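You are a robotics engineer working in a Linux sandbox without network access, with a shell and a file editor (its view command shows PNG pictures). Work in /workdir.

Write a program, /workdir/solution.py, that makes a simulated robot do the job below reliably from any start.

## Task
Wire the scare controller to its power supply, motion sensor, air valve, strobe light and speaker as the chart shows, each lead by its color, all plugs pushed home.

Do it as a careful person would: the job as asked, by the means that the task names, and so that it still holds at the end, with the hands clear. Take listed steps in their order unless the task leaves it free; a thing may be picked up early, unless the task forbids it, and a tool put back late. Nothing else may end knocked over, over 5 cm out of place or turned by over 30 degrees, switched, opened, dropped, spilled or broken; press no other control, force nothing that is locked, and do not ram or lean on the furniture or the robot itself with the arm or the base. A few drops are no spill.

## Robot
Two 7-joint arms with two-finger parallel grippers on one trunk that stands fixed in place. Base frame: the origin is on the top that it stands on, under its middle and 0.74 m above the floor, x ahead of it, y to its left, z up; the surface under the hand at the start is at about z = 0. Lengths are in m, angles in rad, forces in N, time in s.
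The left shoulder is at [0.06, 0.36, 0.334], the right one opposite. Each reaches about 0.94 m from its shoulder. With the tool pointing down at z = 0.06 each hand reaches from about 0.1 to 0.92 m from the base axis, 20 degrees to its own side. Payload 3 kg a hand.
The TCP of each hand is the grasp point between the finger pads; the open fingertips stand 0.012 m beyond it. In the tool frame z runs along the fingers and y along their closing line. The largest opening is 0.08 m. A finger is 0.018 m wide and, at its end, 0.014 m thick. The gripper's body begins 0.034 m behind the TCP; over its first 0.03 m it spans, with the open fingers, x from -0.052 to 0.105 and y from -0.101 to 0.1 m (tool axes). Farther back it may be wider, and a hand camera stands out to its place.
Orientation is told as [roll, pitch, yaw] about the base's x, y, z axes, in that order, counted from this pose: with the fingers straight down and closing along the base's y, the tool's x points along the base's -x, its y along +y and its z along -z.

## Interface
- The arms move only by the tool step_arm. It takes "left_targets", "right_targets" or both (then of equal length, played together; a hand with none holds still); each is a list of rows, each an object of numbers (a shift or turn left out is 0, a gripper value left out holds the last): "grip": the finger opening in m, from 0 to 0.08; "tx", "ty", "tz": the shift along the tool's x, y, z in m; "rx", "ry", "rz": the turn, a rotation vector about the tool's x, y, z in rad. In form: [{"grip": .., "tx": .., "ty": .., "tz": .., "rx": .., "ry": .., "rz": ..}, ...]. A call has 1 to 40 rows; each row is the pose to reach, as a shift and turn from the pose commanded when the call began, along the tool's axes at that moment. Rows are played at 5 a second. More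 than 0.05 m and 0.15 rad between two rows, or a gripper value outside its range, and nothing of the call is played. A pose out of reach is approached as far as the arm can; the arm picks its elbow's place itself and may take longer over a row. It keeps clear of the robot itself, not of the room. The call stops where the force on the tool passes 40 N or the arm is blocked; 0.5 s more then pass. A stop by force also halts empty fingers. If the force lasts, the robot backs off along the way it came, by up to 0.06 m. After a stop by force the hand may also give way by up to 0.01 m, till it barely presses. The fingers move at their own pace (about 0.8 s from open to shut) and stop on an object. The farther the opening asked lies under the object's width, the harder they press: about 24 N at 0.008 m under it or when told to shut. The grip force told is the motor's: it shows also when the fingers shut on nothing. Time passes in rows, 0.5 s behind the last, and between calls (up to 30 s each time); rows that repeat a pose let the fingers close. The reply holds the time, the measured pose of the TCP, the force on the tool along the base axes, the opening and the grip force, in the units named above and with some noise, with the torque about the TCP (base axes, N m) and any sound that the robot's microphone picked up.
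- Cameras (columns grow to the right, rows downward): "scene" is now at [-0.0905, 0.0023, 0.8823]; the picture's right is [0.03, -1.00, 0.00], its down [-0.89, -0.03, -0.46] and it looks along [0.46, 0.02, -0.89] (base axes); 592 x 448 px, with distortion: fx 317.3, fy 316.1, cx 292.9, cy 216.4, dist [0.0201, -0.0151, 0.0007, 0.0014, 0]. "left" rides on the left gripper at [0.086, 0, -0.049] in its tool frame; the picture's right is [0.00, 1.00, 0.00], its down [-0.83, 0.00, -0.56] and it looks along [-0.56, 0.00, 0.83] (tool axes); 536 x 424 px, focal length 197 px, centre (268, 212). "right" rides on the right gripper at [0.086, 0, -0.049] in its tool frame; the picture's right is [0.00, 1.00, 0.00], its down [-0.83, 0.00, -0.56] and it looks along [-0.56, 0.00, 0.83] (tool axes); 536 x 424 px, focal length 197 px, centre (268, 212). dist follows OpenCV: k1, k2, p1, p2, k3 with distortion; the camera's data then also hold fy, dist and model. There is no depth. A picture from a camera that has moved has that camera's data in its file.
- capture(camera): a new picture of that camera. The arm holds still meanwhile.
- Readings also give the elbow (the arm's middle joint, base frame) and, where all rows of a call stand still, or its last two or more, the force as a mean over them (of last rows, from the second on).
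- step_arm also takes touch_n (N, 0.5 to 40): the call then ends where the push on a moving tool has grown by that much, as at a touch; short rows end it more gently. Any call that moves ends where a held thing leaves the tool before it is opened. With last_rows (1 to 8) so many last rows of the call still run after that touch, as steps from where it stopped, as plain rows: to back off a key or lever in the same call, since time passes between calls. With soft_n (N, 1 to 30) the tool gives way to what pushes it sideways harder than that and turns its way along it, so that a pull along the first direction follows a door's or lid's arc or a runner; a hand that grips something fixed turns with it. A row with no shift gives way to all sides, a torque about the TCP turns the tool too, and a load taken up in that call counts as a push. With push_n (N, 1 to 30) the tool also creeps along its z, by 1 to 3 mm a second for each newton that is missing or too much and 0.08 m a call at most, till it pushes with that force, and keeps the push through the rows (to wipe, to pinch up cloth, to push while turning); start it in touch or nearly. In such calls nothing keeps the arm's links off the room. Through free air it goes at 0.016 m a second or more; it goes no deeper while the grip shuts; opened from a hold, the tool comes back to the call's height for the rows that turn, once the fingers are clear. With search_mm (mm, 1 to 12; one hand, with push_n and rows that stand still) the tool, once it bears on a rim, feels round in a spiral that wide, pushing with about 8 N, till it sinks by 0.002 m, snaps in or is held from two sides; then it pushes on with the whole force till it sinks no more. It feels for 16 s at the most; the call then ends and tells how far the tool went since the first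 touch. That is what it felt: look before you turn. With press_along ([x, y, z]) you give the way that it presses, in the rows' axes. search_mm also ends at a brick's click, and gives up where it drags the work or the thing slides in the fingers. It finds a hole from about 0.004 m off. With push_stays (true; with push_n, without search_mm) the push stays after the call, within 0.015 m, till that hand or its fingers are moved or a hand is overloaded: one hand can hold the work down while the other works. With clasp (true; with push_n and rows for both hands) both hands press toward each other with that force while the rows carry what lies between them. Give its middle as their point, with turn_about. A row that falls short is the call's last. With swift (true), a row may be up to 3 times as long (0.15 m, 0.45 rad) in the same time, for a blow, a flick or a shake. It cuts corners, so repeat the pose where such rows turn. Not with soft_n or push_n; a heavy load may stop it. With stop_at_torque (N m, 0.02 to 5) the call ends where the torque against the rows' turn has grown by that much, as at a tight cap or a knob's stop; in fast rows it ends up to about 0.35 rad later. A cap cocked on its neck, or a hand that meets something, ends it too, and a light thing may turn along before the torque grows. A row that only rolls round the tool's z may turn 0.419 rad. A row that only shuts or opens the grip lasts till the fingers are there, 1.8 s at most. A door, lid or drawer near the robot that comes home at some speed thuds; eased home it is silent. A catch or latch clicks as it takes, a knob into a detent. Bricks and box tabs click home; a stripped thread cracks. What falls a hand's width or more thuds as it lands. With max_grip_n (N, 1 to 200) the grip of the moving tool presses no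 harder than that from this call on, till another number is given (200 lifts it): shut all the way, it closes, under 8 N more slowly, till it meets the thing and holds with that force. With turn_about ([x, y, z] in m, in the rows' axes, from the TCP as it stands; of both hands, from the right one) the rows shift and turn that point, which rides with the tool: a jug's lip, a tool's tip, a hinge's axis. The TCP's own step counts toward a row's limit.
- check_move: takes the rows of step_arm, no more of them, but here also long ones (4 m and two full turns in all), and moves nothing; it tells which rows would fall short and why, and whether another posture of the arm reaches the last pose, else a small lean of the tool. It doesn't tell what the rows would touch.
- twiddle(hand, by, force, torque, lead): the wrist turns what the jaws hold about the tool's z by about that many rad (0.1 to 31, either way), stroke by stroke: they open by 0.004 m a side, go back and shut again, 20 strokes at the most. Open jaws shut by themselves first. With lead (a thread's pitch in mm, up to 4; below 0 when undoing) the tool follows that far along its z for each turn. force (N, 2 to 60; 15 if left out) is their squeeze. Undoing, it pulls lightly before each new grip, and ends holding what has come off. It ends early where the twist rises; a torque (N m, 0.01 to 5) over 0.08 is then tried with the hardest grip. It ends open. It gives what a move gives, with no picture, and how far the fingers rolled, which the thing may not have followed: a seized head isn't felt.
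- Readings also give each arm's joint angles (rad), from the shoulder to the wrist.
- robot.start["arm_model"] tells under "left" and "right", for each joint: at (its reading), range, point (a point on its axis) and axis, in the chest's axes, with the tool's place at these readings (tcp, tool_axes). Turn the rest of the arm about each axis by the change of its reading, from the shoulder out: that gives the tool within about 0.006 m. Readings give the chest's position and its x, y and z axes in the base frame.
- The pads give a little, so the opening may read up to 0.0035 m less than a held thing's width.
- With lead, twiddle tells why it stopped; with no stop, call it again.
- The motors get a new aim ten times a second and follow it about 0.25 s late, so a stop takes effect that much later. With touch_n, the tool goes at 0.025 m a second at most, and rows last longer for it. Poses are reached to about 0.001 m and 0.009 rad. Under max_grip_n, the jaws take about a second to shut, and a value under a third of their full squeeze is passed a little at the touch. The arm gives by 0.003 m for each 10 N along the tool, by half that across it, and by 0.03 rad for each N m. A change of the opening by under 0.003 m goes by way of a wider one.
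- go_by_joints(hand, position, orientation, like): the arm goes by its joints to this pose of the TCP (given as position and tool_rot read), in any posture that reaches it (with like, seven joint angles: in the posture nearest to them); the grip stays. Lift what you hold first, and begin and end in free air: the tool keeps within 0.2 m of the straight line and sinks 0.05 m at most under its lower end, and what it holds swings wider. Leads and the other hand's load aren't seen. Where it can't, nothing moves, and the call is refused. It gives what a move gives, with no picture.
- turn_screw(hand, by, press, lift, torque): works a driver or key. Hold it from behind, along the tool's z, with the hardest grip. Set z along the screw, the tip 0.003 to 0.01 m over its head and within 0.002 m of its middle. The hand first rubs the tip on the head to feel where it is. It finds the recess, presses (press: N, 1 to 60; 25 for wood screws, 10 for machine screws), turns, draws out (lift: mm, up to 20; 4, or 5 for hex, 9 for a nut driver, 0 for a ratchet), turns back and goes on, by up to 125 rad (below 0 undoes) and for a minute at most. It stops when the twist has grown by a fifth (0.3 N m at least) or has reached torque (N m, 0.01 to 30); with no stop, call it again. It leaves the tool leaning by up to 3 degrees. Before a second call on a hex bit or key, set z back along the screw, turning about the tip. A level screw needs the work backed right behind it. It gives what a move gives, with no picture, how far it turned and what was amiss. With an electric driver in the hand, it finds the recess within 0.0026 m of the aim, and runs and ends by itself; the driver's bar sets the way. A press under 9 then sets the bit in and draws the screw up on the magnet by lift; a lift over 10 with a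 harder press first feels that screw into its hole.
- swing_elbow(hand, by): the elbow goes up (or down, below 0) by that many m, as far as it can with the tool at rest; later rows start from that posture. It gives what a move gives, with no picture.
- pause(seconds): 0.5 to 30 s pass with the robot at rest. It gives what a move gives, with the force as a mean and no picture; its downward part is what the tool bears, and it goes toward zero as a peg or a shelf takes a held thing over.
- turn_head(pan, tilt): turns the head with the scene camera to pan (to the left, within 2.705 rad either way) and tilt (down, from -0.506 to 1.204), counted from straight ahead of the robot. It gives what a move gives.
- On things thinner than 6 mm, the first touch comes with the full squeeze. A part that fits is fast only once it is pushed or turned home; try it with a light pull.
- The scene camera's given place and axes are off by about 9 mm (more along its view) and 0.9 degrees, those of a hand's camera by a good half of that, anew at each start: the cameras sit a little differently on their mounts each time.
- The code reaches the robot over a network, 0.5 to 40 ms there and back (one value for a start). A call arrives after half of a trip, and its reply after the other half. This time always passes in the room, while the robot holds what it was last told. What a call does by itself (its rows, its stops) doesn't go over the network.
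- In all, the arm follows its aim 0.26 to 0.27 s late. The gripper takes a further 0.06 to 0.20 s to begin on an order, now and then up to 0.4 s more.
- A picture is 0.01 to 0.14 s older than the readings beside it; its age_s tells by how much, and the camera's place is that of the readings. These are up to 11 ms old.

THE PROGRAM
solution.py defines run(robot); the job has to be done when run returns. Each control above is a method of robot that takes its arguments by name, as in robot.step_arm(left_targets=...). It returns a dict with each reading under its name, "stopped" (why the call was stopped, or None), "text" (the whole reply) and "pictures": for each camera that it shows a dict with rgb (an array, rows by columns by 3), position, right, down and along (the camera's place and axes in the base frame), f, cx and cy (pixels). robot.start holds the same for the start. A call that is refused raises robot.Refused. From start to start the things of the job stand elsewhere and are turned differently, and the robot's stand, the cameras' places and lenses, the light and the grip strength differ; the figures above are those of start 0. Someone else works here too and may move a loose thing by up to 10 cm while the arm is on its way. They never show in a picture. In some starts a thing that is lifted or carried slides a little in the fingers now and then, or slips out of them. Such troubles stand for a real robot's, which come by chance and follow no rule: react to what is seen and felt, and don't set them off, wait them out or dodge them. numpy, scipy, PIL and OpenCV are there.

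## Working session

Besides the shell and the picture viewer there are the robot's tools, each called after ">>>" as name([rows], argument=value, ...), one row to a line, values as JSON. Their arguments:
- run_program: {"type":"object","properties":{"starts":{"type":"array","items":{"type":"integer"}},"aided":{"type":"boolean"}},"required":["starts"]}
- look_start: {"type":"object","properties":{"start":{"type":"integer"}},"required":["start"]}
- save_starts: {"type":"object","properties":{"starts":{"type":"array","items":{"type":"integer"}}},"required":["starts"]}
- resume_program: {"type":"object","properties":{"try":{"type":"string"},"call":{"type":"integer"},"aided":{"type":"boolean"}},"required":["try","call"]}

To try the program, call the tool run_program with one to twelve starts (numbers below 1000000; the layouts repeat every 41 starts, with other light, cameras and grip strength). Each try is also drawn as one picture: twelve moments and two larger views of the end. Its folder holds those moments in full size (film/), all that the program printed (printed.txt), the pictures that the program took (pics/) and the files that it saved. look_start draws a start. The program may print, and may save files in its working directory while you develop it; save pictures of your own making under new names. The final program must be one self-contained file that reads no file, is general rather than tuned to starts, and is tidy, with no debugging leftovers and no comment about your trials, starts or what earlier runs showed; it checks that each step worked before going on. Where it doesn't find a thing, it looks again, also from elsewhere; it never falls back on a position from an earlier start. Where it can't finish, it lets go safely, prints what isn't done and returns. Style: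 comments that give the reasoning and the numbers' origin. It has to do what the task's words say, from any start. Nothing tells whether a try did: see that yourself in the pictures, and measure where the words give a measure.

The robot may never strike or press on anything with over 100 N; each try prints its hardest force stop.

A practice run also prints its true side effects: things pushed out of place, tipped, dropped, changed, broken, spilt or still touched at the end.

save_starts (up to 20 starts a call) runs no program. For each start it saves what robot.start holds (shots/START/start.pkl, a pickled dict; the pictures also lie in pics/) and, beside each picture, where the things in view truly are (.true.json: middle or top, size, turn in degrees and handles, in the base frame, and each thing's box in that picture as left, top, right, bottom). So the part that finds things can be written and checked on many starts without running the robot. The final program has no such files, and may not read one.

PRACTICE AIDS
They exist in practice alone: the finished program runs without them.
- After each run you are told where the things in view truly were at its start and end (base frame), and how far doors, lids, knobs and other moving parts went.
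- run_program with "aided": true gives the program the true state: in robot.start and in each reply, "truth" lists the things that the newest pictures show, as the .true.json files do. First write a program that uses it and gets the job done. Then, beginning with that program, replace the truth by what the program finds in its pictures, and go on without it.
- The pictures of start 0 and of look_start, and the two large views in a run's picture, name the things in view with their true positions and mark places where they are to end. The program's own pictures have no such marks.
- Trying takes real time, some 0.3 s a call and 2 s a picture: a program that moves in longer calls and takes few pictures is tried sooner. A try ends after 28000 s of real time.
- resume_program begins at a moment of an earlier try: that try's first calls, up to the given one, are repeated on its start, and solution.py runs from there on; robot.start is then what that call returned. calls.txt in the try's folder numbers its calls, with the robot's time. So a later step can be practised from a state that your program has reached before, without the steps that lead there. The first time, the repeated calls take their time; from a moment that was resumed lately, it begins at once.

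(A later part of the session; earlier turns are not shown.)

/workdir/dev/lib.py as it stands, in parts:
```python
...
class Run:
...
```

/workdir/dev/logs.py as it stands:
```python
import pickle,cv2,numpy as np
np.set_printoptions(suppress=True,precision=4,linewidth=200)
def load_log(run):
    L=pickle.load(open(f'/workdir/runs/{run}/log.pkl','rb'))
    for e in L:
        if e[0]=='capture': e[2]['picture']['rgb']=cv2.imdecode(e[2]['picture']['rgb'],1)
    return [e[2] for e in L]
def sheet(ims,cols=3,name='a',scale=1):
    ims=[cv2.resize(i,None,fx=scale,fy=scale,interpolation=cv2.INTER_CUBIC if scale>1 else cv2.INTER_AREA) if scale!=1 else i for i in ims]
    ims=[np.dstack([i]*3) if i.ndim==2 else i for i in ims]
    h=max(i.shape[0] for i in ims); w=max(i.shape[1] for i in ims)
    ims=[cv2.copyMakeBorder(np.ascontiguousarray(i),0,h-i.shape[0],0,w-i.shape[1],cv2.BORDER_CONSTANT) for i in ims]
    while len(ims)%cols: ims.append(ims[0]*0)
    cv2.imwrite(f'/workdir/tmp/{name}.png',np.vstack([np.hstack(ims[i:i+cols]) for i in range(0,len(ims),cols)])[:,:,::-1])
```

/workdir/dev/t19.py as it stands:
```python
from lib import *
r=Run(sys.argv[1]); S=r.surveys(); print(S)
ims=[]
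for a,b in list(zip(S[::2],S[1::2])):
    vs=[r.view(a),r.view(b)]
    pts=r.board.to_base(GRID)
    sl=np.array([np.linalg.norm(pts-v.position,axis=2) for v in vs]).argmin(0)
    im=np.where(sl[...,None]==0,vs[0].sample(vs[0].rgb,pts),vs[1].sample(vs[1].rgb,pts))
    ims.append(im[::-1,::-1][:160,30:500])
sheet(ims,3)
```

View /workdir/runs/016_start20/film.png

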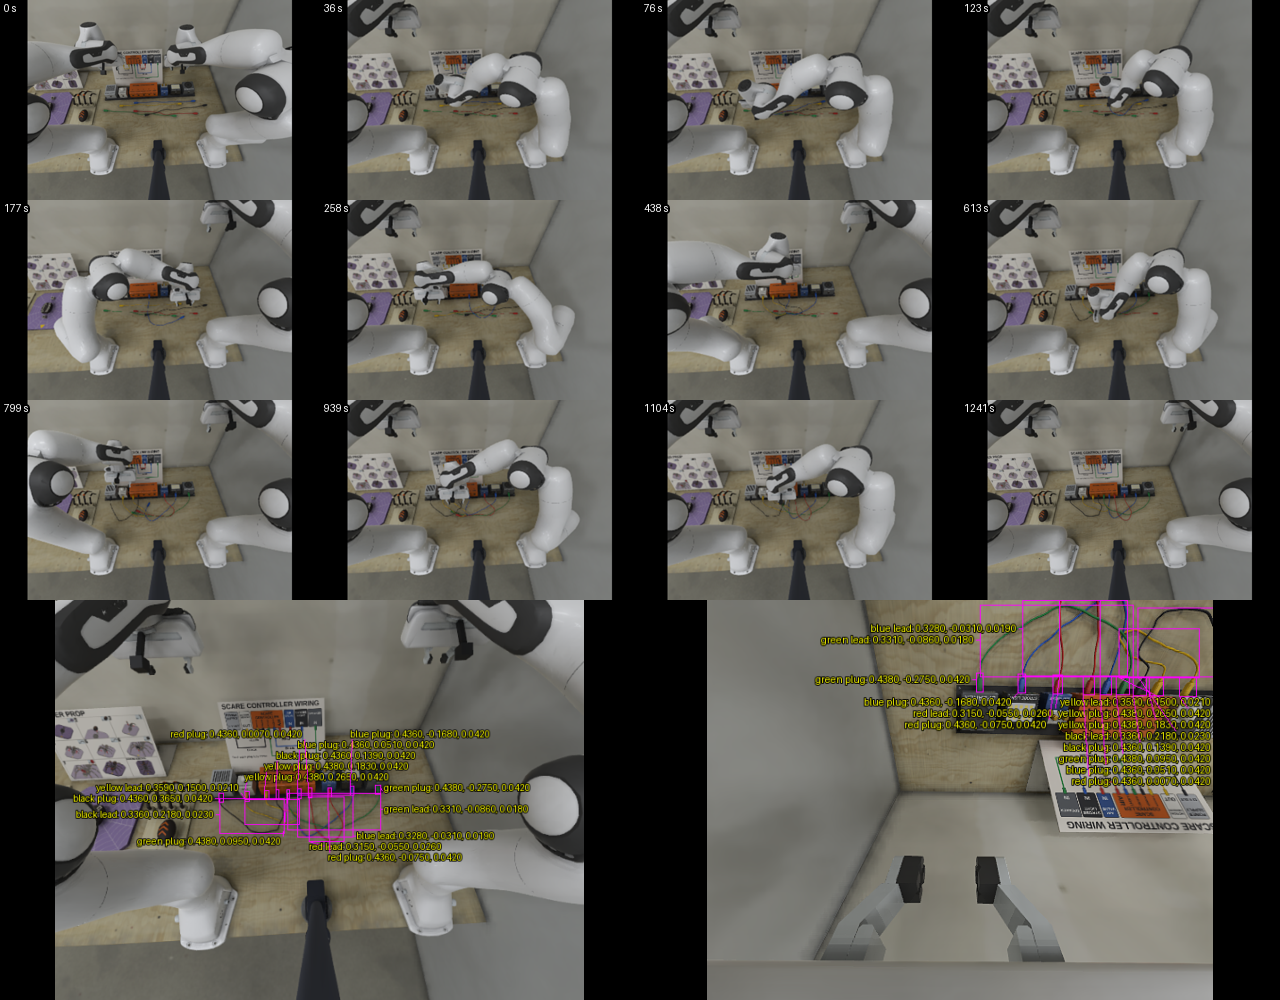

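```bash
cd /workdir/runs; grep -h -B2 -A4 "^pressed" 016_start0/log.txt | cut -c1-200 | head -64; echo; grep -h -B4 -A3 "^searched" 016_start0/log.txt | cut -c1-260 | head -60
```

```text
    #373 r t=716.4 [0.4298, 0.3146, 0.0498] [0.002, -0.26, 0.002] F [-0.3, -0.4, 0.3] w 0.0138    
    #374 r t=717.9 [0.4305, 0.3153, 0.0487] [-0.002, -0.251, 0.004] F [-20.1, -9.0, 3.2] w 0.0138 {'push_n': 20.0}   
pressed 0 [ 1.4639  0.1583 -1.7104] False
    #375 r t=719.3 [0.4304, 0.3152, 0.0487] [-0.002, -0.251, 0.004] F [0.3, 0.5, 1.0] w 0.0277    
    #376 r t=720.4 [0.4389, 0.3147, 0.1165] [0.006, -0.264, 0.002] F [-0.2, -0.4, 0.3] w 0.0277    
    #377 r t=721.9 [0.4294, 0.2137, 0.0698] [0.0, -0.26, 0.002] F [-0.3, 0.9, -0.4] w 0.0277    
    #378 r t=724.1 [0.4288, 0.2165, 0.0483] [0.0, -0.26, -0.007] F [-0.1, 0.5, -0.1] w 0.0277 {'touch_n': 4.0}   
    #379 r t=725.0 [0.4285, 0.216, 0.0479] [-0.002, -0.258, -0.007] F [-1.9, -2.4, 0.5] w 0.0137    
    #380 r t=726.6 [0.4286, 0.2162, 0.0479] [-0.007, -0.253, -0.005] F [-21.6, -9.3, 4.2] w 0.0137 {'push_n': 20.0}   
pressed 1 [-0.3903  1.0583 -2.5104] False
    #381 r t=727.9 [0.4287, 0.216, 0.048] [-0.007, -0.253, -0.005] F [-0.9, -0.7, -0.3] w 0.0287    
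    #382 r t=729.1 [0.4376, 0.2157, 0.1142] [-0.003, -0.253, -0.005] F [0.1, 0.3, -0.9] w 0.0287    
    #383 r t=730.4 [0.4272, 0.1351, 0.0702] [0.002, -0.265, 0.004] F [0.2, -0.7, -0.2] w 0.0287    
    #384 r t=732.6 [0.4311, 0.1314, 0.0491] [0.0, -0.256, -0.005] F [-0.4, -0.3, -0.5] w 0.0287 {'touch_n': 4.0}   
    #385 r t=733.7 [0.4305, 0.1326, 0.0506] [0.002, -0.258, -0.002] F [-0.4, 3.6, 0.6] w 0.0135    
    #386 r t=735.3 [0.4309, 0.133, 0.0501] [-0.002, -0.249, 0.002] F [-20.8, -2.9, 5.3] w 0.0135 {'push_n': 20.0}   
pressed 2 [ 1.9473 -0.1417 -0.3104] False
    #387 r t=736.9 [0.4309, 0.133, 0.0501] [-0.002, -0.249, 0.0] F [-0.4, -0.4, -0.4] w 0.0276    
    #388 r t=738.8 [0.4383, 0.1327, 0.1152] [-0.002, -0.258, 0.0] F [0.5, 0.4, 0.8] w 0.0276    
    #389 r t=740.1 [0.428, 0.0886, 0.0685] [0.001, -0.262, -0.007] F [-0.1, 0.4, -0.2] w 0.0276    
    #390 r t=742.2 [0.43, 0.0892, 0.0491] [0.002, -0.262, 0.002] F [0.1, -0.1, -0.5] w 0.0276 {'touch_n': 4.0}   
    #391 r t=743.4 [0.43, 0.0891, 0.0489] [0.002, -0.262, 0.002] F [-1.4, -0.3, 0.9] w 0.0138    
    #392 r t=744.9 [0.4302, 0.0892, 0.0488] [-0.003, -0.255, 0.005] F [-20.1, -6.0, 4.2] w 0.0138 {'push_n': 20.0}   
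pressed 3 [ 1.2674  0.0583 -1.6104] False
    #393 r t=746.3 [0.4301, 0.0891, 0.0488] [-0.003, -0.255, 0.005] F [-0.2, 0.1, -0.2] w 0.0286    
    #394 r t=747.4 [0.4375, 0.0877, 0.1149] [0.0, -0.256, 0.004] F [-0.7, 0.9, 1.0] w 0.0286    
    #395 r t=748.7 [0.4292, 0.0462, 0.0679] [-0.002, -0.263, -0.004] F [-0.6, -0.2, -0.3] w 0.0286    
    #396 r t=750.8 [0.4293, 0.0442, 0.0503] [-0.002, -0.263, -0.004] F [0.1, 1.0, 0.5] w 0.0286 {'touch_n': 4.0}   
    #397 r t=752.0 [0.4293, 0.0444, 0.0505] [-0.002, -0.263, 0.007] F [0.2, 0.8, 0.9] w 0.0138    
    #398 r t=753.5 [0.4299, 0.045, 0.0502] [0.0, -0.255, 0.005] F [-20.5, -1.2, 4.4] w 0.0138 {'push_n': 20.0}   
pressed 4 [ 0.9876 -0.1417 -0.2104] False
    #399 r t=754.9 [0.4298, 0.0449, 0.0501] [0.0, -0.255, 0.007] F [0.8, 0.4, -0.1] w 0.0276    
    #400 r t=756.0 [0.4386, 0.0437, 0.1163] [0.002, -0.256, -0.001] F [-0.1, 0.4, 0.6] w 0.0276    
    #401 r t=757.2 [0.4281, 0.0024, 0.0692] [0.002, -0.267, 0.0] F [-0.4, 0.1, 0.4] w 0.0276    
    #402 r t=759.3 [0.4296, 0.0003, 0.0497] [0.0, -0.257, 0.0] F [0.7, 0.6, -1.1] w 0.0276 {'touch_n': 4.0}   
    #403 r t=760.5 [0.4283, 0.0005, 0.0496] [0.0, -0.257, 0.0] F [-2.8, 0.4, -0.5] w 0.0138    
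    #404 r t=762.0 [0.4287, 0.0008, 0.0494] [-0.003, -0.25, 0.007] F [-20.9, -1.2, 3.3] w 0.0138 {'push_n': 20.0}   
pressed 5 [-0.1923 -0.3417 -1.0104] False
    #405 r t=763.4 [0.4286, 0.0008, 0.0494] [-0.005, -0.25, 0.007] F [-1.3, -0.6, 0.0] w 0.0287    
    #406 r t=764.5 [0.435, -0.0009, 0.1149] [-0.004, -0.258, -0.002] F [0.3, -0.3, 0.1] w 0.0287    
    #407 r t=765.7 [0.4284, -0.0415, 0.0672] [0.005, -0.258, -0.002] F [0.0, 0.9, -0.1] w 0.0287    
    #408 r t=767.6 [0.4305, -0.0426, 0.0517] [-0.005, -0.258, 0.009] F [1.1, -0.1, -0.5] w 0.0287 {'touch_n': 4.0}   
    #409 r t=768.8 [0.4304, -0.0431, 0.0518] [-0.005, -0.258, 0.009] F [-0.1, -0.7, 0.5] w 0.0132    
    #410 r t=770.4 [0.4306, -0.0429, 0.0517] [-0.009, -0.25, 0.011] F [-20.8, -3.2, 5.1] w 0.0133 {'push_n': 20.0}   
pressed 6 [ 1.7279 -0.0417  1.2896] False
    #411 r t=771.7 [0.4306, -0.043, 0.0517] [-0.009, -0.25, 0.011] F [0.3, -0.3, 0.8] w 0.0286    
    #412 r t=773.0 [0.4378, -0.044, 0.1151] [0.0, -0.258, 0.007] F [-0.5, 0.1, 0.5] w 0.0286    
    #413 r t=774.4 [0.4283, -0.1242, 0.0694] [0.0, -0.26, -0.001] F [-0.3, -0.9, -0.2] w 0.0286    
    #414 r t=776.5 [0.4285, -0.1249, 0.0494] [0.0, -0.258, 0.0] F [0.6, 0.4, 0.5] w 0.0286 {'touch_n': 4.0}   
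    #415 r t=777.7 [0.4284, -0.1249, 0.0493] [0.0, -0.267, 0.0] F [0.3, -0.2, -0.5] w 0.0138    
    #416 r t=779.2 [0.429, -0.1248, 0.0491] [-0.007, -0.253, 0.002] F [-19.9, -2.2, 1.7] w 0.0138 {'push_n': 20.0}   
pressed 7 [ 0.1654  0.0583 -1.3104] False
    #417 r t=780.8 [0.4289, -0.1249, 0.0491] [-0.007, -0.253, 0.002] F [0.1, 0.8, -0.4] w 0.0287    
    #418 r t=782.2 [0.4362, -0.1239, 0.1145] [-0.005, -0.262, 0.002] F [-0.4, 0.2, -0.7] w 0.0287    
    #419 r t=783.1 [0.4362, -0.1253, 0.1602] [-0.005, -0.262, 0.004] F [0.1, 0.5, -1.2] w 0.0287    
    #420 r t=785.6 [0.5, -0.3299, 0.5494] [0.002, 0.0, 0.001] F [0.3, 1.1, 0.0] w 0.0287    J [0.075, -0.34, -0.005, 1.873, 0.0, 1.609, 0.068]
--
    #424 l t=794.0 [0.4258, -0.2178, 0.0495] [0.002, -0.26, 0.004] F [0.0, 0.4, -0.1] w 0.0136    
    #425 l t=795.5 [0.4268, -0.2186, 0.0493] [0.007, -0.251, -0.002] F [-19.2, 6.6, 4.6] w 0.0136 {'push_n': 20.0}   
pressed 8 [-1.992  -0.7417 -1.1104] False
    #426 l t=796.9 [0.4267, -0.2184, 0.0494] [0.005, -0.251, 0.0] F [-0.3, 0.2, 0.3] w 0.0288    
    #427 l t=798.1 [0.4338, -0.2169, 0.1138] [-0.002, -0.26, 0.002] F [0.7, -0.4, -0.7] w 0.0288    
    #428 l t=799.6 [0.4273, -0.3266, 0.0693] [-0.002, -0.26, 0.002] F [-1.2, 0.3, -0.5] w 0.0288    
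    #429 l t=801.7 [0.4309, -0.3246, 0.0508] [-0.004, -0.26, 0.002] F [0.1, -0.5, -0.9] w 0.0288 {'touch_n': 4.0}   

    #68 l t=110.6 [0.4124, -0.2178, 0.0541] [-0.003, -0.267, 0.001] F [-0.9, 0.6, -0.5] w 0.0136    
    #69 l t=112.9 [0.4263, -0.2185, 0.0522] [0.003, -0.267, -0.002] F [2.0, -0.3, 0.2] w 0.0137 {'touch_n': 5.0} stopped in row 9 (left hand): the force on the tool changed by as much as was asked; the commanded pose now li  
pushed [6.0013 0.6834 0.5038] False
    #70 l t=119.2 [0.4326, -0.2181, 0.0531] [0.005, -0.234, -0.005] F [-0.5, -0.5, 1.2] w 0.0136 {'push_n': 20.0, 'search_mm': 6.0} stopped in row 5 (left hand): it sank and bears again, or is held from two sides; the commanded pose is now th the left tool wen
searched [-0.2987  0.2834 -0.3962] True
    #71 l t=120.2 [0.4325, -0.2182, 0.0531] [0.005, -0.234, -0.005] F [0.3, -0.2, 0.6] w 0.0264    
    #72 l t=121.5 [0.4323, -0.2166, 0.1608] [0.005, -0.234, -0.005] F [0.9, -0.7, 0.4] w 0.0264    
    #73 l t=123.3 [0.4211, -0.1748, 0.2196] [-0.005, 0.595, -0.001] F [-0.3, 0.2, -0.1] w 0.0264    J [0.55, 0.691, 0.401, 1.414, 0.213, 1.457, 0.848]
--
    #110 l t=183.3 [0.4116, 0.0015, 0.0524] [-0.002, -0.26, 0.0] F [0.0, -0.2, -0.8] w 0.0134    
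    #111 l t=185.8 [0.4266, 0.0012, 0.0528] [-0.002, -0.27, 0.0] F [3.5, -0.2, 0.3] w 0.0134 {'touch_n': 5.0} stopped in row 10 (left hand): the force on the tool changed by as much as was asked; the commanded pose now l  
pushed [ 5.6654 -0.0192  0.0778] False
    #112 l t=191.3 [0.4329, 0.001, 0.0526] [0.016, -0.239, -0.012] F [-0.5, -0.7, -0.1] w 0.0134 {'push_n': 20.0, 'search_mm': 6.0} stopped in row 5 (left hand): it sank and bears again, or is held from two sides; the commanded pose is now th the left tool wen
searched [-0.6346  0.1808  0.2778] True
    #113 l t=192.8 [0.4329, 0.001, 0.0526] [0.016, -0.239, -0.012] F [0.2, 1.4, 0.6] w 0.0264    
    #114 l t=194.2 [0.4318, 0.0016, 0.159] [0.016, -0.239, -0.012] F [-0.5, -0.3, 0.0] w 0.0264    
    #115 l t=196.3 [0.4216, 0.1748, 0.2195] [0.003, 0.593, -0.002] F [-0.2, -0.2, 0.4] w 0.0264    J [0.483, 0.068, -0.106, 2.265, 0.213, 1.377, 0.271]
--
    #157 r t=268.5 [0.4151, 0.2141, 0.0512] [0.002, -0.281, -0.002] F [0.2, -0.2, 0.0] w 0.0138    
    #158 r t=270.3 [0.4222, 0.2147, 0.0507] [-0.001, -0.277, 0.003] F [-0.4, -0.1, -3.0] w 0.0138 {'touch_n': 5.0} stopped in row 6 (right hand): the force on the tool changed by as much as was asked; the commanded pose now l  
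pushed [12.3197  0.3606  0.2904] False
    #159 r t=274.5 [0.434, 0.2153, 0.051] [-0.014, -0.267, 0.003] F [-1.3, 0.1, 0.0] w 0.0138 {'push_n': 20.0, 'search_mm': 6.0} stopped in row 5 (right hand): it sank and bears again, or is held from two sides; the commanded pose is now t the right tool went 
searched [ 0.5197 -0.2394 -0.0096] True
    #160 r t=275.4 [0.434, 0.2153, 0.0511] [-0.014, -0.267, 0.003] F [-0.3, 0.7, -0.3] w 0.0257    
    #161 r t=276.8 [0.4327, 0.2152, 0.1576] [-0.014, -0.267, 0.003] F [-0.6, 1.4, -0.7] w 0.0257    
    #162 r t=278.5 [0.421, 0.1749, 0.2194] [0.0, 0.594, -0.002] F [0.4, -0.1, 0.5] w 0.0257    J [0.546, 0.693, 0.407, 1.412, 0.206, 1.457, 0.855]
--
    #183 l t=322.4 [0.4129, 0.1343, 0.053] [0.0, -0.264, -0.007] F [-0.3, 0.2, 0.2] w 0.0135    
    #184 l t=324.7 [0.4263, 0.133, 0.0522] [0.001, -0.263, 0.0] F [2.8, -0.6, 0.4] w 0.0135 {'touch_n': 5.0} stopped in row 9 (left hand): the force on the tool changed by as much as was asked; the commanded pose now li  
pushed [6.3756 0.0883 0.4106] False
    #185 l t=332.1 [0.4324, 0.1333, 0.0526] [-0.003, -0.234, 0.007] F [-0.5, -0.3, -0.1] w 0.0136 {'push_n': 20.0, 'search_mm': 6.0} stopped in row 5 (left hand): it sank and bears again, or is held from two sides; the commanded pose is now th the left tool we
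searched [ 0.2756 -0.2117  0.0106] True
    #186 l t=333.0 [0.4324, 0.1333, 0.0526] [-0.003, -0.234, 0.007] F [0.1, 0.7, -1.0] w 0.0266    
    #187 l t=334.5 [0.4324, 0.133, 0.1609] [-0.003, -0.234, 0.009] F [-0.3, -1.1, 0.0] w 0.0266    
    #188 l t=336.7 [0.4212, 0.1753, 0.2205] [0.0, 0.592, -0.002] F [-0.7, 0.0, 0.6] w 0.0266    J [0.487, 0.063, -0.112, 2.269, 0.216, 1.375, 0.269]
--
    #207 l t=380.7 [0.4132, 0.0892, 0.0498] [-0.005, -0.3, -0.002] F [0.2, -0.1, -0.2] w 0.0132    
    #208 l t=383.0 [0.4266, 0.0889, 0.0484] [0.003, -0.3, -0.004] F [1.7, -1.0, -1.6] w 0.0132 {'touch_n': 5.0} stopped in row 9 (left hand): the force on the tool changed by as much as was asked; the commanded pose now li  
pushed [6.2243 0.1759 0.6849] False
    #209 l t=388.2 [0.4326, 0.0889, 0.0489] [0.016, -0.277, -0.009] F [-0.3, 0.9, -0.5] w 0.0132 {'push_n': 20.0, 'search_mm': 6.0} stopped in row 5 (left hand): it sank and bears again, or is held from two sides; the commanded pose is now th the left tool wen
searched [0.2243 0.1759 0.1849] True
    #210 l t=389.3 [0.4326, 0.0889, 0.0489] [0.016, -0.277, -0.009] F [0.1, -1.0, 0.0] w 0.0256    
    #211 l t=390.7 [0.4323, 0.0894, 0.1595] [0.016, -0.276, -0.009] F [-0.4, -0.6, 0.1] w 0.0256    
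    #212 l t=392.9 [0.4216, 0.175, 0.2198] [0.003, 0.597, 0.0] F [0.4, 0.2, 0.6] w 0.0256    J [0.429, 0.068, -0.052, 2.264, 0.211, 1.379, 0.274]
--
    #234 r t=437.5 [0.4133, 0.3154, 0.0516] [0.002, -0.306, 0.002] F [-0.1, -0.1, -0.8] w 0.0139    
    #235 r t=439.8 [0.4255, 0.3156, 0.0511] [-0.002, -0.304, 0.001] F [1.8, 0.1, -0.6] w 0.0138 {'touch_n': 5.0} stopped in row 9 (right hand): the force on the tool changed by as much as was asked; the commanded pose now l  
pushed [ 7.0854 -0.1264  0.8067] False
    #236 r t=450.5 [0.4329, 0.3154, 0.0541] [-0.042, -0.278, 0.007] F [-1.3, -1.1, 0.0] w 0.0135 {'push_n': 20.0, 'search_mm': 6.0} stopped in row 5 (right hand): it sank and bears again, or is held from two sides; the commanded pose is now t the right tool we
searched [-0.3146  0.0736 -2.1933] True
    #237 r t=452.0 [0.4329, 0.3154, 0.054] [-0.042, -0.278, 0.007] F [0.3, -0.1, 0.8] w 0.0264    
    #238 r t=453.5 [0.4335, 0.3144, 0.1596] [-0.042, -0.278, 0.007] F [-0.3, 0.3, 0.3] w 0.0264    
    #239 r t=455.5 [0.4215, 0.175, 0.2201] [0.002, 0.591, 0.002] F [0.0, 0.7, 0.2] w 0.0264    J [0.548, 0.693, 0.405, 1.41, 0.206, 1.459, 0.852]
--
    #260 l t=498.9 [0.4123, -0.1245, 0.0514] [0.003, -0.255, -0.004] F [0.2, 0.6, -0.7] w 0.0134    
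    #261 l t=501.2 [0.4256, -0.1252, 0.052] [0.003, -0.265, -0.004] F [2.7, -1.3, -0.1] w 0.0134 {'touch_n': 5.0} stopped in row 9 (left hand): the force on the tool changed by as much as was asked; the commanded pose now li  
pushed [ 6.2588  0.2752 -0.0185] False
    #262 l t=506.3 [0.4314, -0.1254, 0.0525] [0.037, -0.23, -0.011] F [-0.9, 0.9, -0.3] w 0.0134 {'push_n': 20.0, 'search_mm': 6.0} stopped in row 5 (left hand): it sank and bears again, or is held from two sides; the commanded pose is now th the left tool wen
searched [ 0.4588  0.4752 -0.5185] True
    #263 l t=507.2 [0.4314, -0.1254, 0.0525] [0.037, -0.23, -0.011] F [0.1, -0.2, -0.2] w 0.0262    
```

```bash
cd /workdir/runs; awk '/== step .* green 4 cable r move/{f=1} f' 016_start20/log.txt | cut -c1-250 | grep -v "^Grasp" | head -150
```

```text
== step 555.3 green 4 cable r move 4.29
    #288 r t=560.8 [0.3029, 0.1267, 0.1019] [-0.003, 0.0, 1.414] F [-0.3, 0.9, 0.8] w 0.0203    
    #289 picture 73 right
    #290 r t=562.2 [0.3025, 0.1254, 0.0437] [-0.003, 0.002, 1.414] F [0.2, 0.0, 0.1] w 0.0203    
    #291 picture 74 right
    #292 r t=563.0 [0.303, 0.125, 0.0294] [0.005, 0.002, 1.414] F [0.4, 0.0, -0.2] w 0.0203    
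    #293 r t=565.1 [0.3022, 0.1251, 0.0165] [0.0, 0.0, 1.407] F [0.2, -0.5, 1.4] w 0.0202 {'touch_n': 3.0} stopped in row 8 (right hand): the force on the tool changed by as much as was asked; the commanded pose now l  
>> Once more for the green lead: a finger landed on something
    #294 r t=566.7 [0.3009, 0.1248, 0.1583] [0.0, 0.0, 1.408] F [1.4, -0.6, -1.2] w 0.0203    
    #295 r t=569.1 [0.4215, 0.2202, 0.2202] [-0.002, 0.595, 0.0] F [0.2, -0.6, 0.2] w 0.0203    J [0.646, 0.829, 0.374, 1.173, 0.202, 1.539, 0.911]
    #296 r t=570.3 [0.4215, 0.2201, 0.2189] [-0.002, 0.595, 0.002] F [0.4, -1.4, 0.7] w 0.0801    
    #297 picture 75 right
    #298 r t=573.0 [0.4196, -0.1246, 0.2183] [0.002, 0.593, -0.002] F [0.4, -0.8, 0.9] w 0.0801    
    #299 picture 76 right
option green 4 [0.3152 0.2029 0.0069] 77 m0.73 c0.17 pinned 0.039000000000000055 (4.84, 'cable', 'right', array([ 0.2346, -0.0185,  0.012 ,  1.2217,  0.    ,  0.    ]))
    #300 r t=577.5 [0.3589, 0.2021, 0.1414] [0.002, 0.593, 0.0] F [-0.4, -0.6, -1.0] w 0.0801    
    #301 picture 77 right
option green 4 [0.3155 0.2026 0.007 ] 78 m0.85 c0.13 pinned 0.037000000000000054 (4.85, 'cable', 'right', array([ 0.2343, -0.0185,  0.012 ,  1.2189,  0.    ,  0.    ]))
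    #302 r t=580.6 [0.3467, 0.1246, 0.1405] [0.002, 0.593, -0.002] F [0.3, 0.1, -0.7] w 0.0801    
    #303 picture 78 right
option green 4 [0.3155 0.2026 0.007 ] 78 m0.85 c0.13 pinned 0.037000000000000054 (4.79, 'cable', 'right', array([ 0.2343, -0.0185,  0.012 ,  1.2189,  0.    ,  0.    ]))
== step 580.6 green 4 cable r move 4.79
    #305 r t=586.1 [0.3036, 0.1219, 0.1017] [0.0, 0.002, 1.433] F [-0.5, 0.0, 0.1] w 0.0202    
    #306 picture 79 right
    #307 r t=587.5 [0.3011, 0.124, 0.0443] [0.0, 0.004, 1.433] F [0.3, 0.7, -0.6] w 0.0202    
    #308 picture 80 right
    #309 r t=588.3 [0.3021, 0.123, 0.0292] [0.002, -0.005, 1.433] F [-0.4, -0.1, -0.1] w 0.0202    
    #310 r t=590.4 [0.3021, 0.1231, 0.0164] [0.0, -0.002, 1.431] F [0.0, 0.2, 1.0] w 0.0202 {'touch_n': 3.0} stopped in row 8 (right hand): the force on the tool changed by as much as was asked; the commanded pose now l  
>> Once more for the green lead: a finger landed on something
    #311 r t=591.9 [0.3016, 0.1232, 0.1599] [0.0, -0.002, 1.431] F [1.5, -0.9, -0.3] w 0.0202    
    #312 r t=594.4 [0.4215, 0.2205, 0.22] [0.003, 0.595, 0.002] F [0.8, -0.5, 0.5] w 0.0202    J [0.639, 0.827, 0.384, 1.178, 0.197, 1.532, 0.911]
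    #313 r t=595.5 [0.4216, 0.22, 0.2201] [-0.002, 0.595, -0.004] F [-0.4, 0.2, -1.0] w 0.0796    
    #314 picture 81 right
    #315 r t=598.3 [0.4218, -0.1258, 0.2184] [-0.002, 0.595, -0.004] F [-0.8, 0.8, 0.1] w 0.0796    
    #316 picture 82 right
option green 4 [0.3153 0.2027 0.0069] 77 m0.70 c0.20 pinned 0.040000000000000056 (5.37, 'cable', 'right', array([ 0.2327, -0.0233,  0.012 ,  1.2202,  0.    ,  0.    ]))
    #317 r t=602.8 [0.3571, 0.2032, 0.1419] [-0.002, 0.595, 0.003] F [0.0, 1.3, -0.5] w 0.0796    
    #318 picture 83 right
option green 4 [0.3158 0.2026 0.0069] 79 m0.84 c0.14 pinned 0.037000000000000054 (5.39, 'cable', 'right', array([ 0.2341, -0.0186,  0.012 ,  1.2171,  0.    ,  0.    ]))
    #319 r t=606.1 [0.3475, 0.1225, 0.1399] [0.002, 0.593, 0.002] F [0.5, 0.0, 0.3] w 0.0796    
    #320 picture 84 right
option green 4 [0.3158 0.2026 0.0069] 79 m0.84 c0.14 pinned 0.037000000000000054 (5.3, 'cable', 'right', array([ 0.2342, -0.0185,  0.012 ,  1.2171,  0.    ,  0.    ]))
== step 606.1 green 4 cable r move 5.3
    #322 r t=611.7 [0.3038, 0.1244, 0.1018] [-0.007, 0.002, 1.412] F [-0.9, 0.8, 1.0] w 0.0196    
    #323 picture 85 right
    #324 r t=613.1 [0.3007, 0.1232, 0.0437] [0.0, -0.004, 1.41] F [0.2, 0.4, 0.0] w 0.0196    
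    #325 picture 86 right
    #326 r t=613.9 [0.3019, 0.1232, 0.0289] [0.0, -0.004, 1.41] F [0.5, 0.9, 0.1] w 0.0196    
    #327 r t=615.9 [0.3015, 0.1241, 0.0163] [0.0, 0.005, 1.41] F [-0.5, -0.7, 2.0] w 0.0196 {'touch_n': 3.0} stopped in row 7 (right hand): the force on the tool changed by as much as was asked; the commanded pose now l  
>> Once more for the green lead: a finger landed on something
    #328 r t=617.4 [0.3023, 0.1232, 0.1602] [0.0, 0.004, 1.412] F [0.1, 0.2, 0.5] w 0.0196    
    #329 r t=619.9 [0.4216, 0.22, 0.2206] [-0.002, 0.59, -0.003] F [0.0, -0.8, 1.0] w 0.0196    J [0.637, 0.826, 0.386, 1.182, 0.194, 1.531, 0.918]
    #330 r t=621.0 [0.4217, 0.2199, 0.2193] [-0.002, 0.599, -0.003] F [0.1, -0.4, -0.6] w 0.0801    
    #331 picture 87 right
    #332 r t=623.8 [0.4217, -0.1253, 0.2197] [0.005, 0.599, 0.007] F [0.6, 0.4, -0.4] w 0.0801    
    #333 picture 88 right
option green 4 [0.3152 0.203  0.0069] 78 m0.70 c0.18 pinned 0.040000000000000056 (5.85, 'cable', 'right', array([ 0.2328, -0.0233,  0.012 ,  1.2218,  0.    ,  0.    ]))
    #334 r t=628.2 [0.3599, 0.2035, 0.1384] [-0.002, 0.586, 0.0] F [-0.1, 0.3, -1.1] w 0.0801    
    #335 picture 89 right
option green 4 [0.3156 0.2024 0.0069] 78 m0.83 c0.14 pinned 0.037000000000000054 (5.84, 'cable', 'right', array([ 0.2342, -0.0185,  0.012 ,  1.2178,  0.    ,  0.    ]))
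    #336 r t=631.6 [0.348, 0.1242, 0.1405] [0.0, 0.595, 0.0] F [0.4, 0.6, -0.2] w 0.0801    
    #337 picture 90 right
option green 4 [0.3156 0.2024 0.0069] 78 m0.83 c0.14 pinned 0.037000000000000054 (5.8, 'cable', 'right', array([ 0.2342, -0.0186,  0.012 ,  1.2178,  0.    ,  0.    ]))
== step 631.6 green 4 cable r move 5.8
    #339 r t=637.2 [0.3017, 0.1228, 0.1015] [-0.002, 0.0, 1.431] F [0.5, -0.4, -0.7] w 0.0201    
    #340 picture 91 right
    #341 r t=638.6 [0.3013, 0.1224, 0.0439] [0.002, -0.002, 1.43] F [-0.6, -0.4, -0.6] w 0.0201    
    #342 picture 92 right
    #343 r t=639.4 [0.302, 0.1238, 0.0289] [0.004, -0.002, 1.43] F [0.1, 0.3, 0.7] w 0.0201    
    #344 r t=641.3 [0.3019, 0.1232, 0.0164] [0.002, -0.002, 1.43] F [-0.2, -0.2, 1.3] w 0.0201 {'touch_n': 3.0} stopped in row 7 (right hand): the force on the tool changed by as much as was asked; the commanded pose now l  
>> Once more for the green lead: a finger landed on something
    #345 r t=642.8 [0.3013, 0.1245, 0.16] [-0.002, 0.0, 1.431] F [-0.4, -0.8, -0.3] w 0.0201    
    #346 r t=645.3 [0.4209, 0.22, 0.2197] [0.002, 0.593, -0.003] F [0.0, -0.2, -0.7] w 0.0201    J [0.634, 0.826, 0.391, 1.185, 0.194, 1.527, 0.918]
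    #347 r t=646.4 [0.4224, 0.22, 0.2203] [-0.003, 0.593, 0.002] F [0.4, 0.1, 0.0] w 0.0794    
    #348 picture 93 right
    #349 r t=649.2 [0.421, -0.1239, 0.2197] [-0.002, 0.593, 0.002] F [-0.4, 0.4, 0.0] w 0.0794    
    #350 picture 94 right
option red 6 [0.3246 0.1663 0.007 ] 86 m0.82 c0.00 pinned None (3.18, 'cable', 'left', array([ 0.0498, -0.1712,  0.012 , -2.2542,  0.    ,  0.    ]))
option red 7 [ 0.2788 -0.3054  0.007 ] -95 m0.87 c0.00 pinned None (1.15, 'across', 'left', None)
    #351 r t=652.6 [0.4999, -0.3307, 0.5504] [0.002, -0.005, 0.0] F [0.2, -0.3, -0.4] w 0.0794    J [0.066, -0.342, 0.0, 1.874, 0.002, 1.606, 0.066]
    #352 l t=655.1 [0.4201, 0.0604, 0.3002] [0.0, 0.0, 0.0] F [-0.3, -0.1, -0.5] w 0.0798    J [0.667, -0.197, 0.028, 2.379, 0.007, 0.96, 0.688]
    #353 l t=658.2 [0.3222, -0.3063, 0.14] [0.005, 0.597, 0.005] F [0.7, 0.5, -0.3] w 0.0798    
    #354 picture 95 left
option red 6 [0.3246 0.1663 0.007 ] 86 m0.82 c0.00 pinned None (3.08, 'cable', 'left', array([ 0.0498, -0.1712,  0.012 , -2.2542,  0.    ,  0.    ]))
option red 7 [ 0.2786 -0.3059  0.007 ] -95 m0.90 c0.00 pinned None (0.64, 'across', 'left', None)
== step 658.2 red 7 across l in 0.64
    #356 l t=664.2 [0.2814, -0.303, 0.1055] [0.005, -0.26, -1.655] F [0.2, -0.7, -0.1] w 0.0239    
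    #357 picture 96 left
aim 1 [ 0.2784 -0.3056  0.0075] [-95.2174   0.0868] m0.92 c0.00 ERR [-0.5  0.3  0.5] tilt 90/90 yaw -4.0
    #358 l t=665.6 [0.2798, -0.3037, 0.0477] [-0.002, -0.262, -1.661] F [0.0, -0.1, 0.6] w 0.0239    
    #359 picture 97 left
aim 2 [ 0.2784 -0.306   0.007 ] [-94.7283   0.3713] m0.92 c0.00 ERR [0.  0.4 0. ] tilt 90/90 yaw -4.0
    #360 l t=666.5 [0.2814, -0.3038, 0.0328] [-0.002, -0.262, -1.653] F [0.3, -0.2, -0.4] w 0.0239    
    #361 l t=668.4 [0.2809, -0.3046, 0.0155] [-0.002, -0.262, -1.653] F [-0.2, -0.1, 0.1] w 0.0239 {'touch_n': 3.0}   
    #362 l t=669.4 [0.2801, -0.3044, 0.0153] [0.002, -0.262, -1.653] F [0.1, 0.4, -0.5] w 0.0135    
    #363 l t=682.6 [0.3419, -0.075, 0.1059] [0.0, 0.499, -0.003] F [-0.3, -0.1, -0.3] w 0.0135 {'touch_n': 4.0}   
    #364 picture 98 left
held [ 0.0004 -0.0016  0.0085] 14.640139079631437 prior ERR [-0.2  0.  -0.6] tilt 47/133 yaw 1.0 seen ERR [-0.1  0.1 -0.2] tilt 47/133 yaw 1.0 m0.98 c0.00
    #365 l t=687.1 [0.3946, -0.0745, 0.0493] [0.003, -0.258, 0.003] F [-0.2, -0.4, -0.3] w 0.0135 {'touch_n': 4.0}   
    #366 l t=687.8 [0.4048, -0.0745, 0.0506] [0.002, -0.258, -0.003] F [-0.1, -0.4, -0.9] w 0.0135    
    #367 l t=688.5 [0.4144, -0.0751, 0.0489] [-0.006, -0.247, -0.002] F [-0.2, 0.2, 0.3] w 0.0135    
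    #368 l t=690.6 [0.4246, -0.075, 0.0501] [-0.005, -0.26, -0.002] F [0.2, 0.9, 2.1] w 0.0135 {'touch_n': 5.0} stopped in row 8 (left hand): the force on the tool changed by as much as was asked; the commanded pose now li  
pushed [ 9.9948  0.0805 -0.1589] False
    #369 l t=694.4 [0.434, -0.0749, 0.0504] [0.005, -0.239, -0.009] F [-0.7, 0.8, 0.1] w 0.0135 {'push_n': 20.0, 'search_mm': 6.0} stopped in row 5 (left hand): it sank and bears again, or is held from two sides; the commanded pose is now th the left
searched [ 0.5948 -0.0195 -0.4589] True
    #370 l t=695.3 [0.434, -0.0749, 0.0504] [0.005, -0.239, -0.009] F [0.6, 0.0, 0.1] w 0.0257    
    #371 l t=696.6 [0.4337, -0.0751, 0.1595] [0.005, -0.239, -0.009] F [0.1, -0.3, 0.4] w 0.0257    
    #372 l t=698.6 [0.4216, -0.1245, 0.2198] [-0.002, 0.593, -0.004] F [0.4, 1.2, -0.2] w 0.0257    J [0.628, 0.543, 0.209, 1.6, 0.321, 1.435, 0.714]
    #373 l t=699.8 [0.421, -0.1252, 0.22] [0.0, 0.593, -0.002] F [0.1, 0.2, -0.3] w 0.0795    
    #374 picture 99 left
    #375 l t=702.5 [0.4209, 0.2264, 0.2221] [0.0, 0.595, 0.005] F [0.2, 0.6, -0.9] w 0.0795    
    #376 picture 100 left
option red 6 [0.3253 0.1663 0.007 ] 97 m0.84 c0.00 pinned None (2.52, 'cable', 'left', array([ 0.1812, -0.0503,  0.012 , -2.1578,  0.    ,  0.    ]))
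    #377 l t=705.6 [0.3681, 0.1655, 0.1381] [0.002, 0.595, -0.003] F [-1.3, 0.5, -0.3] w 0.0795    
    #378 picture 101 left
option red 6 [0.3251 0.1675 0.007 ] 95 m0.85 c0.04 pinned None (2.53, 'cable', 'left', array([ 0.1669,  0.0021,  0.012 , -2.3337,  0.    ,  0.    ]))
    #379 l t=708.9 [0.3791, 0.0528, 0.1408] [-0.004, 0.599, 0.002] F [0.0, -0.6, -0.4] w 0.0795    
    #380 picture 102 left
option red 6 [0.3251 0.1675 0.007 ] 95 m0.85 c0.04 pinned None (2.32, 'cable', 'left', array([ 0.1711,  0.0064,  0.012 , -2.3337,  0.    ,  0.    ]))
== step 708.9 red 6 cable l move 2.32
    #382 l t=714.4 [0.331, 0.0604, 0.1023] [0.005, 0.003, -1.614] F [0.2, -0.4, 0.5] w 0.0205    
    #383 picture 103 left
    #384 l t=715.7 [0.3324, 0.0597, 0.0441] [0.003, -0.002, -1.615] F [-0.1, -0.2, 0.0] w 0.0205    
    #385 picture 104 left
    #386 l t=716.5 [0.3332, 0.0594, 0.0287] [-0.005, 0.0, -1.604] F [0.8, 1.2, -0.7] w 0.0205    
    #387 l t=718.7 [0.3327, 0.0584, 0.0126] [0.003, 0.0, -1.614] F [-1.4, -0.5, 0.6] w 0.0205 {'touch_n': 3.0} stopped in row 8 (left hand): the force on the tool changed by as much as was asked; the commanded pose now li  
    #388 l t=719.9 [0.3339, 0.0583, 0.0125] [0.005, 0.0, -1.614] F [0.2, -0.8, 0.6] w 0.0031    
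    #389 l t=724.0 [0.2817, 0.041, 0.0381] [0.002, 0.0, -1.85] F [1.5, -0.2, -0.1] w 0.0027 {'touch_n': 4.0} stopped in row 6 (left hand): the force on the tool changed by as much as was asked; the commanded pose now li  
>> Once more for the red lead: it snagged on something
    #390 l t=725.5 [0.2827, 0.0413, 0.0381] [0.005, 0.0, -1.852] F [4.4, 0.5, 0.0] w 0.0141    
    #391 l t=726.9 [0.2815, 0.0405, 0.1593] [0.0, 0.003, -1.854] F [-0.2, 0.1, 1.0] w 0.0148   heard: pop 
    #392 l t=729.9 [0.4218, -0.1243, 0.22] [0.0, 0.595, 0.001] F [0.9, -0.1, 0.7] w 0.0148    J [0.613, 0.543, 0.227, 1.602, 0.316, 1.433, 0.721]
    #393 l t=731.0 [0.421, -0.1249, 0.2199] [0.0, 0.595, 0.001] F [0.0, 0.3, -0.1] w 0.0796    
    #394 picture 105 left
    #395 l t=733.8 [0.4228, 0.2237, 0.2211] [0.004, 0.593, -0.002] F [-0.4, -0.1, -0.6] w 0.0796    
    #396 picture 106 left
== doubt [5]
    #397 l t=736.0 [0.4293, 0.0507, 0.0689] [0.002, -0.26, 0.002] F [-1.2, 1.1, -0.6] w 0.0276    
    #398 l t=738.1 [0.429, 0.052, 0.0502] [-0.008, -0.258, 0.004] F [-0.1, -1.0, -0.3] w 0.0276 {'touch_n': 4.0}   
    #399 l t=739.3 [0.429, 0.052, 0.0501] [-0.006, -0.258, 0.004] F [-0.1, 0.0, -0.4] w 0.0    
== absent 5
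    #400 l t=740.2 [0.429, 0.052, 0.0501] [-0.006, -0.258, 0.004] F [0.6, 0.7, -0.8] w 0.028    
    #401 l t=741.4 [0.4284, 0.0525, 0.1152] [-0.008, -0.258, 0.005] F [-0.1, -0.9, 0.1] w 0.028    
    #402 l t=742.3 [0.4282, 0.0519, 0.1588] [-0.008, -0.258, 0.004] F [-0.7, -0.3, 0.7] w 0.028    
    #403 l t=744.4 [0.4221, 0.2259, 0.2205] [-0.002, 0.597, -0.001] F [0.4, 0.6, 0.5] w 0.028    J [0.353, 0.024, -0.073, 2.316, 0.159, 1.382, 0.201]
    #404 l t=746.1 [0.4215, 0.2245, 0.2193] [0.0, 0.588, -0.002] F [1.0, 0.1, -0.7] w 0.0797    
    #405 picture 107 left
    #406 l t=748.9 [0.4208, -0.1243, 0.2208] [0.005, 0.597, 0.002] F [0.7, 0.1, 0.8] w 0.0797    
    #407 picture 108 left
option red 6 [0.322  0.1422 0.0069] 63 m0.82 c0.00 pinned 0.04 (4.99, 'cable', 'left', array([ 0.3209, -0.0775,  0.012 , -1.5758,  0.    ,  0.    ]))
```

```bash
cd /workdir/dev; python3 t19.py 016_start20
```

```text
[15, 16, 19, 20, 24, 25, 29, 30, 35, 36, 40, 41, 46, 47, 51, 52, 57, 58, 63, 64, 69, 70, 75, 76, 81, 82, 87, 88, 93, 94, 99, 100, 105, 106, 107, 108, 113, 114, 119, 120, 125, 126, 131, 132, 136, 137, 141, 142, 147, 148, 153, 154, 158, 159, 164, 165, 170, 171, 172, 173, 174, 175]
```

```bash
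cd /workdir/dev; python3 - <<'E'
from lib import *
r=Run('016_start20')
sheet([r.L[i]['picture']['rgb'][::-1,::-1] for i in (77,78,79,80,102,104)],3,'b')
E
```

```text
(no output)
```

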